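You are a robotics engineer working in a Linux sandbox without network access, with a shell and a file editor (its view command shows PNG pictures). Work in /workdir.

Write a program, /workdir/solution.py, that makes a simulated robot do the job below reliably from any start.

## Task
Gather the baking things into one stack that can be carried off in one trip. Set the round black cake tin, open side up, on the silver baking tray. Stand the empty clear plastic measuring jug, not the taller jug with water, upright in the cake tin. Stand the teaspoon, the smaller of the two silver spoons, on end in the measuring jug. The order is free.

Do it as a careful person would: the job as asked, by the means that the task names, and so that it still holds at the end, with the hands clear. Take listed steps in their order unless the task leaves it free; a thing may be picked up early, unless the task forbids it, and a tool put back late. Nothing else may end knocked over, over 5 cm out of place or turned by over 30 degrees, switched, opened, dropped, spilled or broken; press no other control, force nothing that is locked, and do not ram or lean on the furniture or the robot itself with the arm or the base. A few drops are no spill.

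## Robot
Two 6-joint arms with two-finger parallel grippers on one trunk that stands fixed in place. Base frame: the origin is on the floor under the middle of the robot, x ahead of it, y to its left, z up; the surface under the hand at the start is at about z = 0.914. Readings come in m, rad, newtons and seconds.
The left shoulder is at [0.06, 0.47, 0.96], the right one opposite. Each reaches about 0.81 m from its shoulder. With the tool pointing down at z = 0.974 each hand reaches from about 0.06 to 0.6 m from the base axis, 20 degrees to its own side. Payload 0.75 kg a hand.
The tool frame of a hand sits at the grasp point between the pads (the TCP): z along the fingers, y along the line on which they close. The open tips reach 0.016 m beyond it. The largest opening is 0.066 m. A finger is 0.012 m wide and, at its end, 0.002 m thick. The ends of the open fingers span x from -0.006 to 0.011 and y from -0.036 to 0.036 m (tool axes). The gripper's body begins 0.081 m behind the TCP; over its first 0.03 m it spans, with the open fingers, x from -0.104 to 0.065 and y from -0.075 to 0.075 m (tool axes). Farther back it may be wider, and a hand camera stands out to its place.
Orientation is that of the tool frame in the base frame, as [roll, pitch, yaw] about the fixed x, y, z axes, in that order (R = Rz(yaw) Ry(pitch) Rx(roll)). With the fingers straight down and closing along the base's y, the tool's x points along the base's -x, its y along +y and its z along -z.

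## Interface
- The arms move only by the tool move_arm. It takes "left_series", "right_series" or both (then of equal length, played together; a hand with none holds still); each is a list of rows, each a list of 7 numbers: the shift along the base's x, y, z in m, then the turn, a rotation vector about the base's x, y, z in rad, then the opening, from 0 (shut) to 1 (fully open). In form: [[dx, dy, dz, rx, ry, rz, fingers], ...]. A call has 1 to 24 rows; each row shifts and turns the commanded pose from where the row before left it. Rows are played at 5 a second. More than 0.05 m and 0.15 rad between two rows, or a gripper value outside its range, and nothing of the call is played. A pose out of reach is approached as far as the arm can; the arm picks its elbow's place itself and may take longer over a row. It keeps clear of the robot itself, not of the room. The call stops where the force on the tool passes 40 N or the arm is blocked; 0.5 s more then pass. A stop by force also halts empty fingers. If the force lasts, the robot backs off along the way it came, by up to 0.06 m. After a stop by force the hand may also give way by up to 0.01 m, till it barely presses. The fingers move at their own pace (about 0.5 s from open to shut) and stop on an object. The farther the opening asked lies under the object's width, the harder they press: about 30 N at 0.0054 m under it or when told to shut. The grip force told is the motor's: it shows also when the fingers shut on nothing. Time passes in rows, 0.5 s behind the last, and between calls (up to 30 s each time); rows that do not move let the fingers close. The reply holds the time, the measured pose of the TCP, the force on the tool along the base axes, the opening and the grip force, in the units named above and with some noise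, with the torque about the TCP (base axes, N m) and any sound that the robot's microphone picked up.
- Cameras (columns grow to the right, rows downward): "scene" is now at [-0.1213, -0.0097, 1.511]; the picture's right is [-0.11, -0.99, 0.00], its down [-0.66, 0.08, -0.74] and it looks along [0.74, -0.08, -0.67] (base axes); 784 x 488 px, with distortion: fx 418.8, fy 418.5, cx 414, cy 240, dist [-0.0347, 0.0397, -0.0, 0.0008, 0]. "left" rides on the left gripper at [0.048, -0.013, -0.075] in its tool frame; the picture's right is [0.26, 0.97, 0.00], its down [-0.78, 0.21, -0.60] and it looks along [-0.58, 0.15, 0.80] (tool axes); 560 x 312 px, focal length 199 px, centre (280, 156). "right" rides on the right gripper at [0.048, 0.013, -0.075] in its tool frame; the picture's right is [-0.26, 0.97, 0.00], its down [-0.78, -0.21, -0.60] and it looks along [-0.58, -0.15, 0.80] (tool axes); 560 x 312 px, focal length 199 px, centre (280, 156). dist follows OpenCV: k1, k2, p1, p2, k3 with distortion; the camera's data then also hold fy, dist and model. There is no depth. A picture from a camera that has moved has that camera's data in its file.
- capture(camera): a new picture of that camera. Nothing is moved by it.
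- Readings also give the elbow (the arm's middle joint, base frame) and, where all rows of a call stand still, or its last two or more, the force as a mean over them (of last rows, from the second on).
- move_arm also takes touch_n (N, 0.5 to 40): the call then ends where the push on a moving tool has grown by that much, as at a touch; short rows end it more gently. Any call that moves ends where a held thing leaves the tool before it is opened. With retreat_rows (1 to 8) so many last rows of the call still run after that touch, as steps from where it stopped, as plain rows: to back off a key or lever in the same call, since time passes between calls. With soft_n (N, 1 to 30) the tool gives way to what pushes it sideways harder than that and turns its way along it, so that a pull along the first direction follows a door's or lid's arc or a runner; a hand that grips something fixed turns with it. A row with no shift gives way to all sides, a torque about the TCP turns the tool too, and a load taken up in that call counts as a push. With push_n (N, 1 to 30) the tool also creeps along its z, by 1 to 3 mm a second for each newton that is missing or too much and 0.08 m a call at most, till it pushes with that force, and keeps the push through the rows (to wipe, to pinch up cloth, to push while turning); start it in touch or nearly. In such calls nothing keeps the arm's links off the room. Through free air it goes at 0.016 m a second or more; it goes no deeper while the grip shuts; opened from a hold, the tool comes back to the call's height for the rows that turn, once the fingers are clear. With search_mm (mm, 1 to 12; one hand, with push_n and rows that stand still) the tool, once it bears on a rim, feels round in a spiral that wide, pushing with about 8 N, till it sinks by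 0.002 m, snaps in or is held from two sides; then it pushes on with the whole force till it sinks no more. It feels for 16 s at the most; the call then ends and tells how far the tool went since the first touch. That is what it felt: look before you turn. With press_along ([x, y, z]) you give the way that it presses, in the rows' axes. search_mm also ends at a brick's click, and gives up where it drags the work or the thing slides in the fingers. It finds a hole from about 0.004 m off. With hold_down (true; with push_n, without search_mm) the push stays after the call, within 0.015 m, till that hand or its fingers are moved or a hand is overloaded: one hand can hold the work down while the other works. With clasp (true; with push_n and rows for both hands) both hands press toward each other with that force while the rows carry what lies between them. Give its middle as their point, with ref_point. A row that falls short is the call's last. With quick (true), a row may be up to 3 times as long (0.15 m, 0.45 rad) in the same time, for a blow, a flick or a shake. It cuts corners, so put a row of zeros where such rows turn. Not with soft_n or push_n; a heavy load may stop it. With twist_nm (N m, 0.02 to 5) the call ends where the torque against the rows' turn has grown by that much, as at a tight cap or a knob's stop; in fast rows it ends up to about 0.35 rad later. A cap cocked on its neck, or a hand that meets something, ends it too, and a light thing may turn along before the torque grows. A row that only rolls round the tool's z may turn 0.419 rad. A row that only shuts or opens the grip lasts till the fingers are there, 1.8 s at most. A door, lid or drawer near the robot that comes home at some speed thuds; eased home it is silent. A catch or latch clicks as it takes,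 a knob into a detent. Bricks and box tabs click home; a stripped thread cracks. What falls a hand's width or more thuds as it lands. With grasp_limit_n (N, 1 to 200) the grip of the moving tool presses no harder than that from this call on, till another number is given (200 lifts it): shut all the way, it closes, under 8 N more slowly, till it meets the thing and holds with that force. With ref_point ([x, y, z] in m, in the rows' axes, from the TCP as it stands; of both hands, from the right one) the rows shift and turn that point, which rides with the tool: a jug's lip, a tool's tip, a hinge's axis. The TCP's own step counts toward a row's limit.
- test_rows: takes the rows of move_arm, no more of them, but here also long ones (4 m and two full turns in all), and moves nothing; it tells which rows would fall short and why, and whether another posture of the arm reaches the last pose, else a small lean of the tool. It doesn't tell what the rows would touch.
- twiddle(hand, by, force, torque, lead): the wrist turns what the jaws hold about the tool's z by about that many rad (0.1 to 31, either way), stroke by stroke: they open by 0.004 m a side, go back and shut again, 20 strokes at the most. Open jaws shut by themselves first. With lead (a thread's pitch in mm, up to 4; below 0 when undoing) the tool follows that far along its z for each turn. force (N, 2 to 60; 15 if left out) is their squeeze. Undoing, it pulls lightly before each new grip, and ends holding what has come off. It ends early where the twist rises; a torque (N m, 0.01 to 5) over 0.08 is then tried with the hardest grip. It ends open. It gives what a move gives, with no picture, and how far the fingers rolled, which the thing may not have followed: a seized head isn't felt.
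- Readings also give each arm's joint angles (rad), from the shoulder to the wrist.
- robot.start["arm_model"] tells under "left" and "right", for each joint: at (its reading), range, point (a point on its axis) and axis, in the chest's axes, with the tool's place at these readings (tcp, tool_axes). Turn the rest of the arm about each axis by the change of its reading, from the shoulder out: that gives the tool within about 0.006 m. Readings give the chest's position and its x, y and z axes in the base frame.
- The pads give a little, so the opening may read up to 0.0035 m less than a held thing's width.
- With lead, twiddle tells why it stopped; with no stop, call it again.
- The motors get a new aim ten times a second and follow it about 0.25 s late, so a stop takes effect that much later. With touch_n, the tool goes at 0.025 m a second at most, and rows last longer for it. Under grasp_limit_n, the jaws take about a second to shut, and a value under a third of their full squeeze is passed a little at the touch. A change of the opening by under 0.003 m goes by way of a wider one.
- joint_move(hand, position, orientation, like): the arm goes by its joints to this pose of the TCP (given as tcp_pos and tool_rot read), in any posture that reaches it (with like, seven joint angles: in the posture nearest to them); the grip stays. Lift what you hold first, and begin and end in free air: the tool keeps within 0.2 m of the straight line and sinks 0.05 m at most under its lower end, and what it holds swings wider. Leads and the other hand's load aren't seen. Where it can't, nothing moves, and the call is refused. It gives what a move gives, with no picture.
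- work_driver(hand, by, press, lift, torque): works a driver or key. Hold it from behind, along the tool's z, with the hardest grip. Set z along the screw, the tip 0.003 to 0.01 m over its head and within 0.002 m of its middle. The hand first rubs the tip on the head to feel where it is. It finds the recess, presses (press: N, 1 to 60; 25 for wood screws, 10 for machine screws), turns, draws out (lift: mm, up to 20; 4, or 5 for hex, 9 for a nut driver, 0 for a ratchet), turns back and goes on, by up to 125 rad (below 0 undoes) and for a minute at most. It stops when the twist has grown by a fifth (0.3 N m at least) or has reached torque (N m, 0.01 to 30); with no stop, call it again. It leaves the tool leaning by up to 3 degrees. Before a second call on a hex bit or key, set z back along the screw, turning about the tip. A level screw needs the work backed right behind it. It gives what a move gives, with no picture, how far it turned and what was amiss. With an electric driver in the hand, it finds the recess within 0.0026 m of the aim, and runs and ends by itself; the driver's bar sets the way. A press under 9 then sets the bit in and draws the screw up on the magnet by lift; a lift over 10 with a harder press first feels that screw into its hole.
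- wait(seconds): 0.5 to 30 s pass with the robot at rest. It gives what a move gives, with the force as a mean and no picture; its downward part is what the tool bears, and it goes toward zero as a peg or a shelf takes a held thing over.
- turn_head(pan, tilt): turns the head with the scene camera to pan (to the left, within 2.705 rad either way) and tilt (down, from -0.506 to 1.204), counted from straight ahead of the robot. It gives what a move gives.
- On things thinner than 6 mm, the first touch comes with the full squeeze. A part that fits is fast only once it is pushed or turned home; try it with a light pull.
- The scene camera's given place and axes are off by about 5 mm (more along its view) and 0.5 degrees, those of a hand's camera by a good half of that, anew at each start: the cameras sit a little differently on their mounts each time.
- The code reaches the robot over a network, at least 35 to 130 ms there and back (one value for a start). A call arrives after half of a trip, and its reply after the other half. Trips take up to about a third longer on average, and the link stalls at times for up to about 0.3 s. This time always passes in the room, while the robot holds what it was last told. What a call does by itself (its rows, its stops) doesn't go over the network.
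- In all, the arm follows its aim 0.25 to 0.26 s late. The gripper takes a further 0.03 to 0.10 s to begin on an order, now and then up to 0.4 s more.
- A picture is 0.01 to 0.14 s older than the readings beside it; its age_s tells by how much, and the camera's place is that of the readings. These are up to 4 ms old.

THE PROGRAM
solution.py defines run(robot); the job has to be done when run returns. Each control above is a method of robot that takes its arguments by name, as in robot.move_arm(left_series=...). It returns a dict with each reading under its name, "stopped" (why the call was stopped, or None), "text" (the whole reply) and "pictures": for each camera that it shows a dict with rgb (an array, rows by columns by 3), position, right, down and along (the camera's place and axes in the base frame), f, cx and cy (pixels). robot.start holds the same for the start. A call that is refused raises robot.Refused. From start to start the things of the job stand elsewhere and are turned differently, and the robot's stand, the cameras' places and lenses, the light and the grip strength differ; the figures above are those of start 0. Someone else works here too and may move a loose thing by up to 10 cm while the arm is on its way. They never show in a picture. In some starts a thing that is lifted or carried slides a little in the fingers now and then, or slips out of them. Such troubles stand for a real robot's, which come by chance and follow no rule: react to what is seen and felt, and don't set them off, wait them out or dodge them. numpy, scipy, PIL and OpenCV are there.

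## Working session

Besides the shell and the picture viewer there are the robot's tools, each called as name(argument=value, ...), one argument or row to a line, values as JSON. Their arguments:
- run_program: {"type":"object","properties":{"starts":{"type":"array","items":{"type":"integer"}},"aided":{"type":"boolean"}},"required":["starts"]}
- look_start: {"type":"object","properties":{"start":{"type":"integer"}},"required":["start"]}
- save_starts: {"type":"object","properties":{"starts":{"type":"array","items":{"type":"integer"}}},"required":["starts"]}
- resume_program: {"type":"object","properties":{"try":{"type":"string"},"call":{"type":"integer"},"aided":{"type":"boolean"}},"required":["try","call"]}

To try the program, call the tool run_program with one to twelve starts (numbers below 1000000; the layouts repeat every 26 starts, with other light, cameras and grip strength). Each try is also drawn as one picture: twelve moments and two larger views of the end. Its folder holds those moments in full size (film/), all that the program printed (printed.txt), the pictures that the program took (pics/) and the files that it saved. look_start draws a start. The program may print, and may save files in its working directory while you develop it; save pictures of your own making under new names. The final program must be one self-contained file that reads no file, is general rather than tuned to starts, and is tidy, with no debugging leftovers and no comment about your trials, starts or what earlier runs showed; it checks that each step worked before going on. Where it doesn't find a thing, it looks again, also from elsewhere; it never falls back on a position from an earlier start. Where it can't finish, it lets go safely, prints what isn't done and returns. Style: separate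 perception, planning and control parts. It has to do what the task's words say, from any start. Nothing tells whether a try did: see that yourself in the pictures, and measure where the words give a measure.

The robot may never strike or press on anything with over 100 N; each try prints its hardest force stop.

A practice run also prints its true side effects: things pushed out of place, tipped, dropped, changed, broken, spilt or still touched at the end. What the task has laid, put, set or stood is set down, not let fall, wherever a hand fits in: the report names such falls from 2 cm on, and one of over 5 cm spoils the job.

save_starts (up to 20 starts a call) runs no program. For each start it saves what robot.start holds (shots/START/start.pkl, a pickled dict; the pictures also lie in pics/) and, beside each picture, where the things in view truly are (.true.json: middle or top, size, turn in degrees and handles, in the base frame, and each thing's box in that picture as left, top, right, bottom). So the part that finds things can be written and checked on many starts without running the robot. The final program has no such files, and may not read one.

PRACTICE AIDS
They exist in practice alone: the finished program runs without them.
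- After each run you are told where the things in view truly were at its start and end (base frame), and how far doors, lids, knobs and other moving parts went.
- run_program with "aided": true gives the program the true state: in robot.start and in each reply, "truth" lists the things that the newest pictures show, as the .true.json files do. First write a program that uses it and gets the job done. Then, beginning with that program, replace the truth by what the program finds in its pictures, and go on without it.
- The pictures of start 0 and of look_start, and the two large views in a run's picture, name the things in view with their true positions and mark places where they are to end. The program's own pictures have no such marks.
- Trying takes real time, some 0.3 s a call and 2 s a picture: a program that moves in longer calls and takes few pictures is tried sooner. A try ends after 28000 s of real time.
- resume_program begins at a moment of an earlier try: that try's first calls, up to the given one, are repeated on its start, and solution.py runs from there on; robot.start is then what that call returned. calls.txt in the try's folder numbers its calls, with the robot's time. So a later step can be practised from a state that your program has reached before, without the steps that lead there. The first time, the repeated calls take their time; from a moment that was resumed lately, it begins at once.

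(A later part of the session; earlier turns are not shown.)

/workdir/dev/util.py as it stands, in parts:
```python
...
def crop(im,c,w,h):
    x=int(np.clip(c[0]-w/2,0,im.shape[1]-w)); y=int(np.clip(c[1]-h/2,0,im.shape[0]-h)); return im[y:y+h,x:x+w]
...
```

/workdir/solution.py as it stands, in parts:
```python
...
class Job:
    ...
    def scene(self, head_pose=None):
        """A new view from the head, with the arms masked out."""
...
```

```bash
cd /workdir && cmp solution.py old/solution_final_c.py && echo same && wc -l solution.py && ls -d runs/049_* runs/050_* runs/051_* && ls runs/049_*52000* && ls runs/049_*52000*/pics | tail -5 && ls runs/049_*52000*/film
```

```text
same
1727 solution.py
runs/049_start52000
runs/049_start52001
runs/049_start52002
runs/049_start52003
runs/049_start52004
runs/049_start52005
runs/049_start52006
runs/049_start52007
runs/049_start52008
runs/049_start52009
runs/049_start52010
runs/049_start52011
runs/050_start52012
runs/050_start52013
runs/050_start52014
runs/050_start52015
runs/050_start52016
runs/050_start52017
runs/050_start52018
runs/050_start52019
runs/050_start52020
runs/050_start52021
runs/050_start52022
runs/050_start52023
runs/051_start52024
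runs/051_start52025
calls.txt
film
film.png
pics
printed.txt
solution.py
129_scene.png
130_scene.json
130_scene.png
138_scene.json
138_scene.png
00_0s.png
01_17s.png
02_35s.png
03_52s.png
04_72s.png
05_83s.png
06_102s.png
07_118s.png
08_130s.png
09_163s.png
10_194s.png
11_211s.png
```

```bash
cd /workdir && cat > dev/sheet_end.py <<'EOF'
import glob, os
from PIL import Image, ImageDraw
runs = sorted(glob.glob('runs/049_*')+glob.glob('runs/050_*')+glob.glob('runs/051_*'))
def sheet(rs, out):
    W,H=400,380
    cols=4
    rows=(len(rs)+cols-1)//cols
    S=Image.new('RGB',(W*cols,H*rows))
    for i,r in enumerate(rs):
        p=sorted(glob.glob(r+'/pics/*scene.png'))[-1]
        im=Image.open(p).convert('RGB').crop((290,80,530,308)).resize((W,H),Image.LANCZOS)
        ImageDraw.Draw(im).text((5,5),r[-5:],fill=(255,0,0))
        S.paste(im,((i%cols)*W,(i//cols)*H))
    S.save(out)
sheet(runs[:12],'dev/v1.png'); sheet(runs[12:],'dev/v2.png')
EOF
python3 dev/sheet_end.py; for r in runs/049_* runs/050_* runs/051_*; do cmp -s $r/solution.py solution.py || echo DIFF $r; echo "== $r: $(tr '\n' '|' < $r/printed.txt)"; done
```

```text
== runs/049_start52000: Looking again: the cake tin slid in the fingers.|Looking again: the cake tin slid in the fingers.|The stack is complete.|
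== runs/049_start52001: The stack is complete.|
== runs/049_start52002: Looking again: the measuring jug was not gripped.|The stack is complete.|
== runs/049_start52003: The stack is complete.|
== runs/049_start52004: The stack is complete.|
== runs/049_start52005: The stack is complete.|
== runs/049_start52006: The stack is complete.|
== runs/049_start52007: The stack is complete.|
== runs/049_start52008: Looking again: the cake tin slid in the fingers.|Looking again: stopped in row 2 (right hand): the held thing left the tool; the commanded pose is now the measured one.|The stack is complete.|
== runs/049_start52009: Looking again: the cake tin has been moved.|The stack is complete.|
== runs/049_start52010: The stack is complete.|
== runs/049_start52011: Looking again: the measuring jug was not gripped.|The stack is complete.|
== runs/050_start52012: The stack is complete.|
== runs/050_start52013: The stack is complete.|
== runs/050_start52014: The stack is complete.|
== runs/050_start52015: The stack is complete.|
== runs/050_start52016: The stack is complete.|
== runs/050_start52017: Looking again: the cake tin slid in the fingers.|The stack is complete.|
== runs/050_start52018: Looking again: the cake tin has been moved.|The stack is complete.|
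== runs/050_start52019: The stack is complete.|
== runs/050_start52020: Looking again: the measuring jug has been moved.|The stack is complete.|
== runs/050_start52021: Looking again: stopped in row 2 (left hand): the held thing left the tool; the commanded pose is now the measured one.|Looking again: the teaspoon is not in the fingers.|The stack is complete.|
== runs/050_start52022: The stack is complete.|
== runs/050_start52023: Looking again: the cake tin has been moved.|The stack is complete.|
== runs/051_start52024: Looking again: the cake tin has been moved.|The stack is complete.|
== runs/051_start52025: Looking again: the measuring jug has been moved.|The stack is complete.|
```

View /workdir/dev/v1.png

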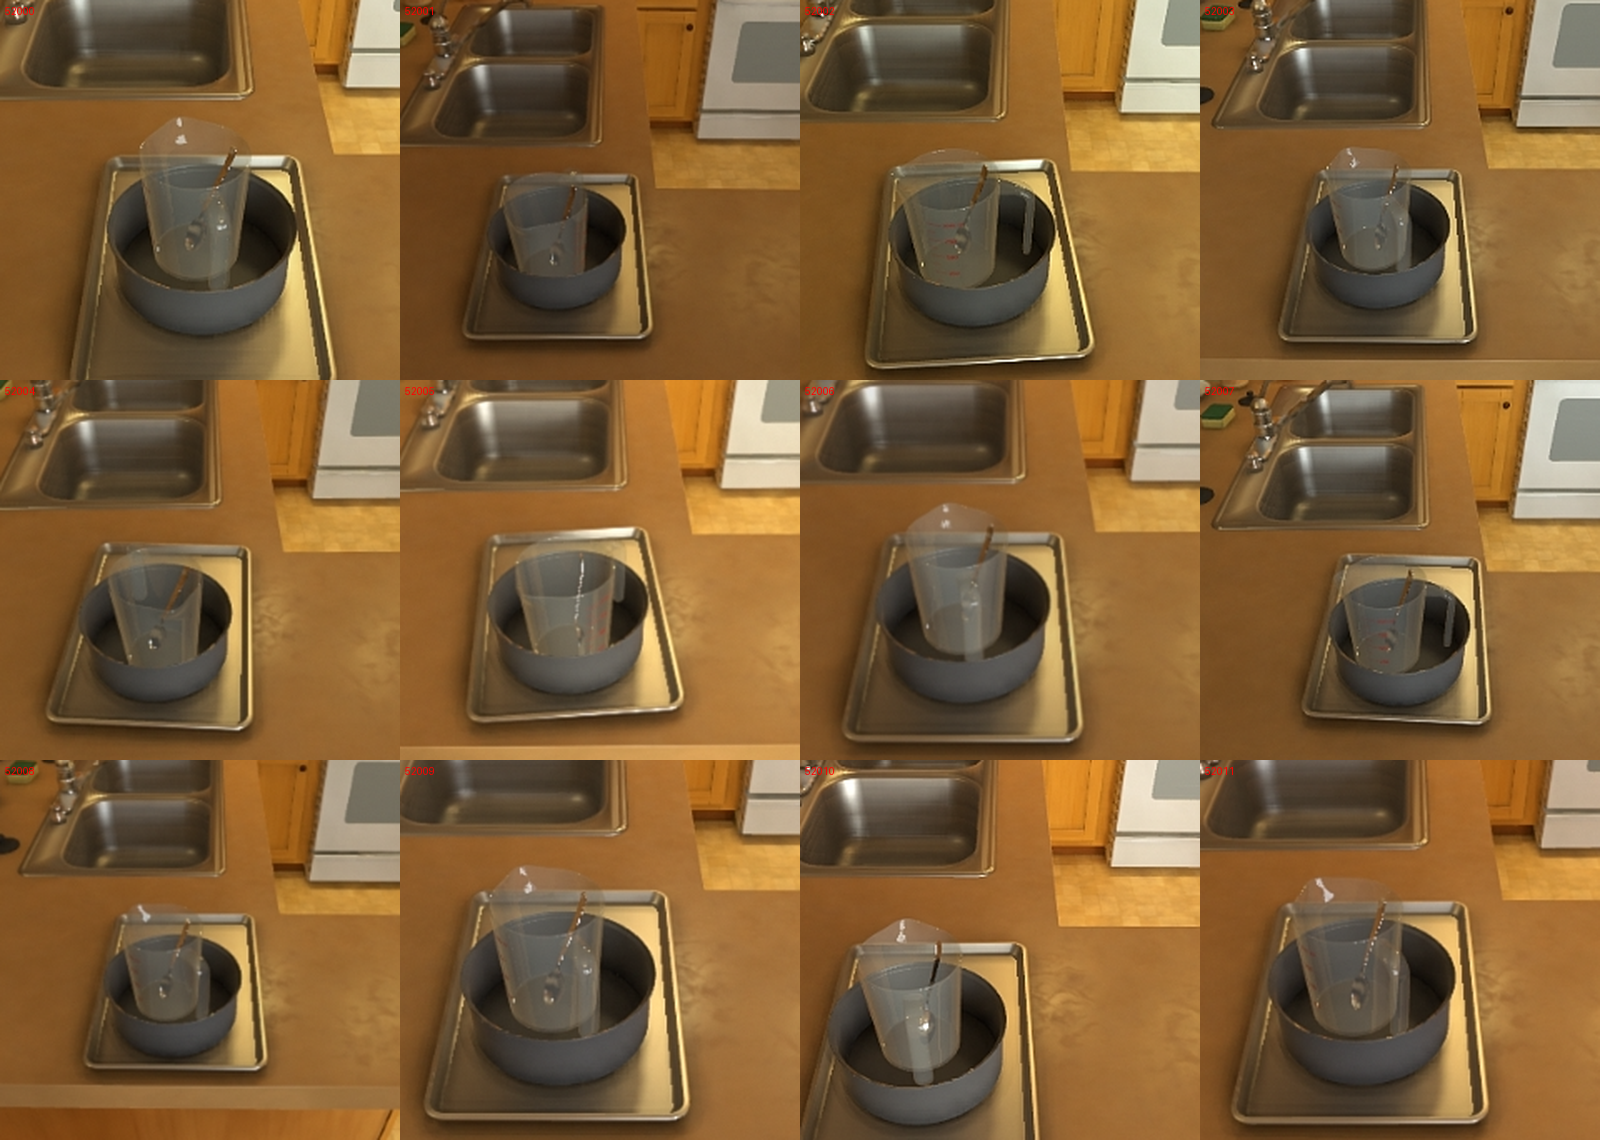

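View /workdir/dev/v2.png

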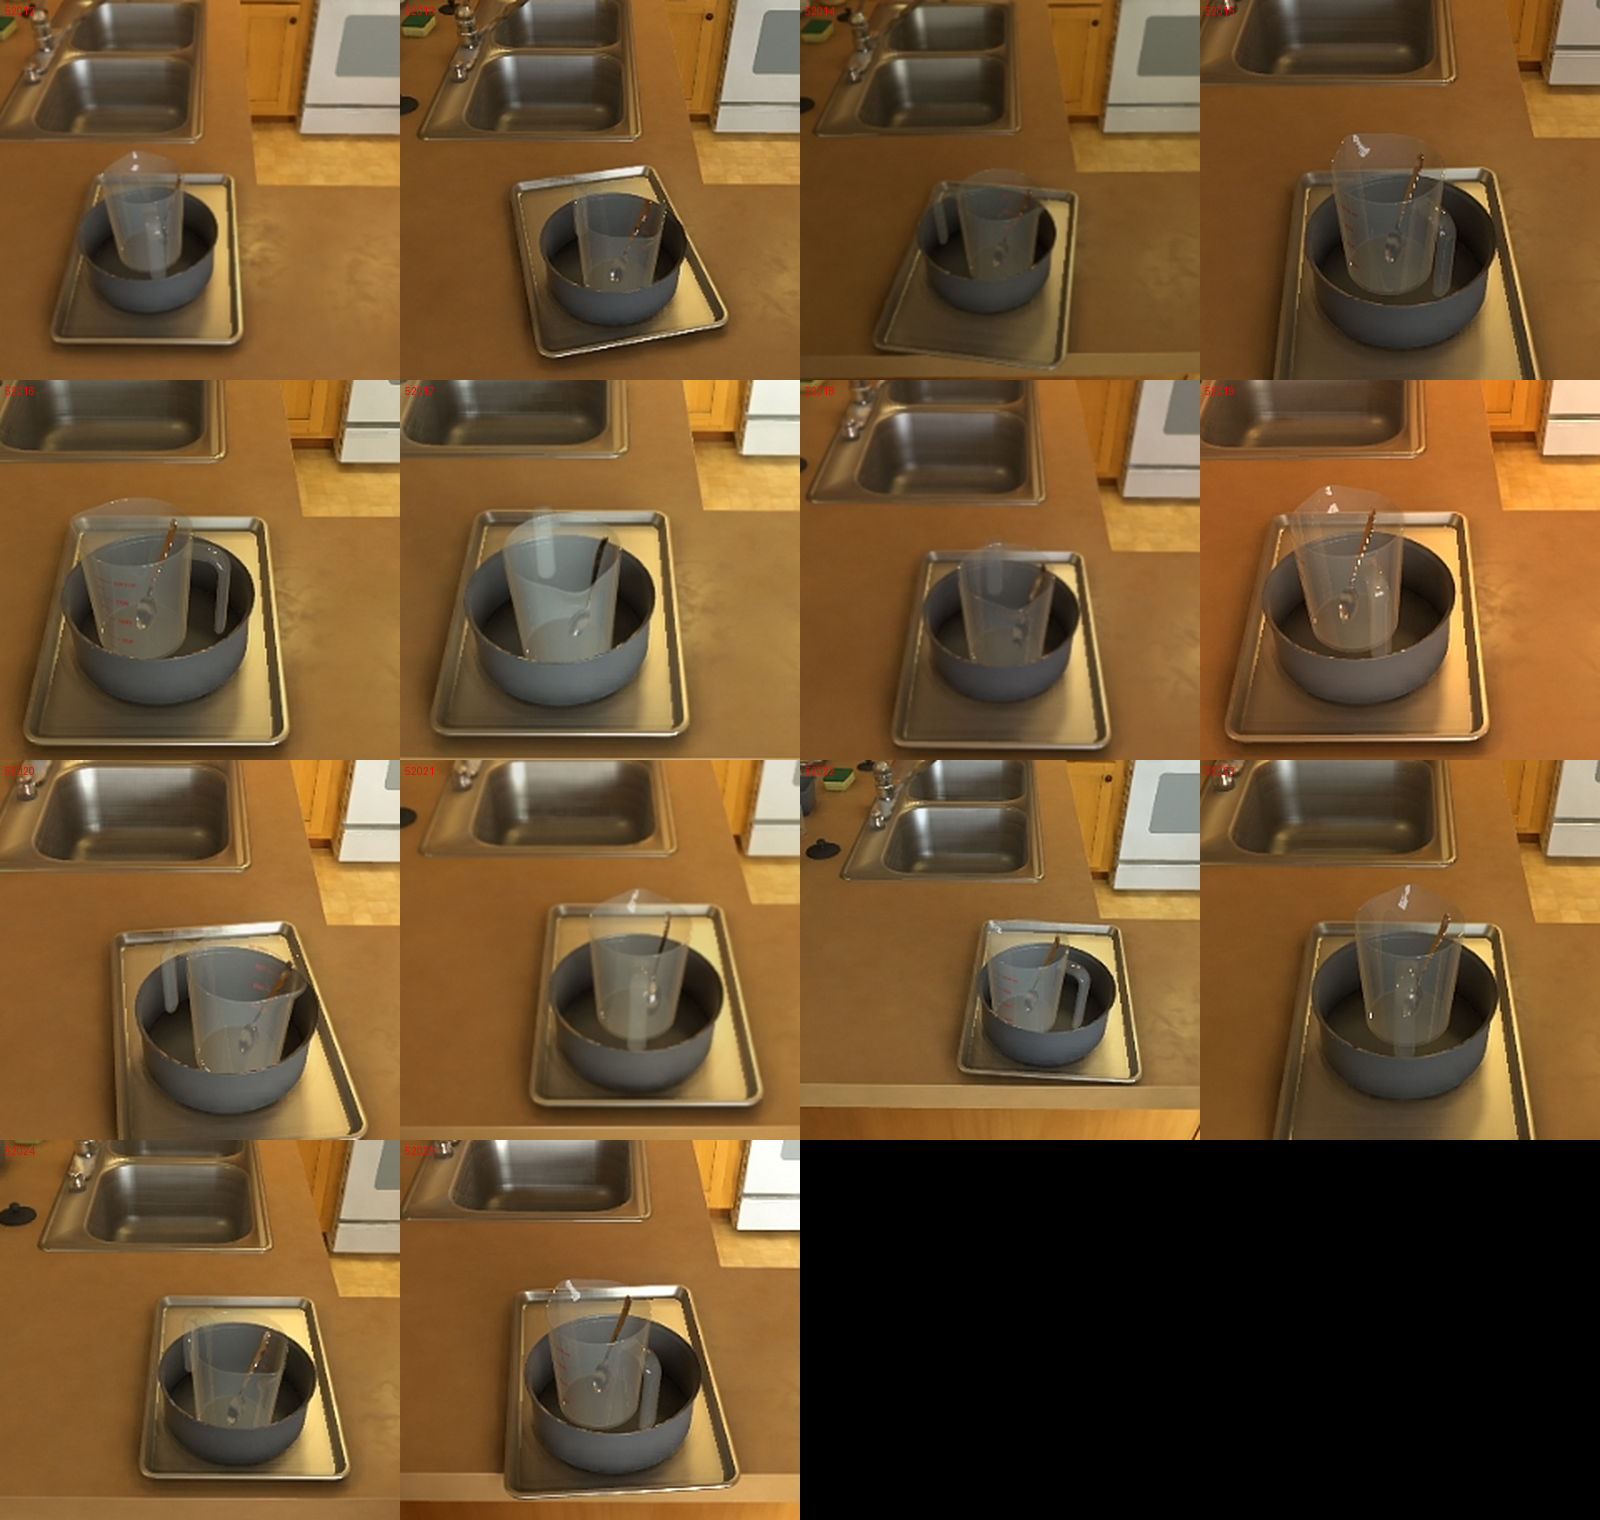

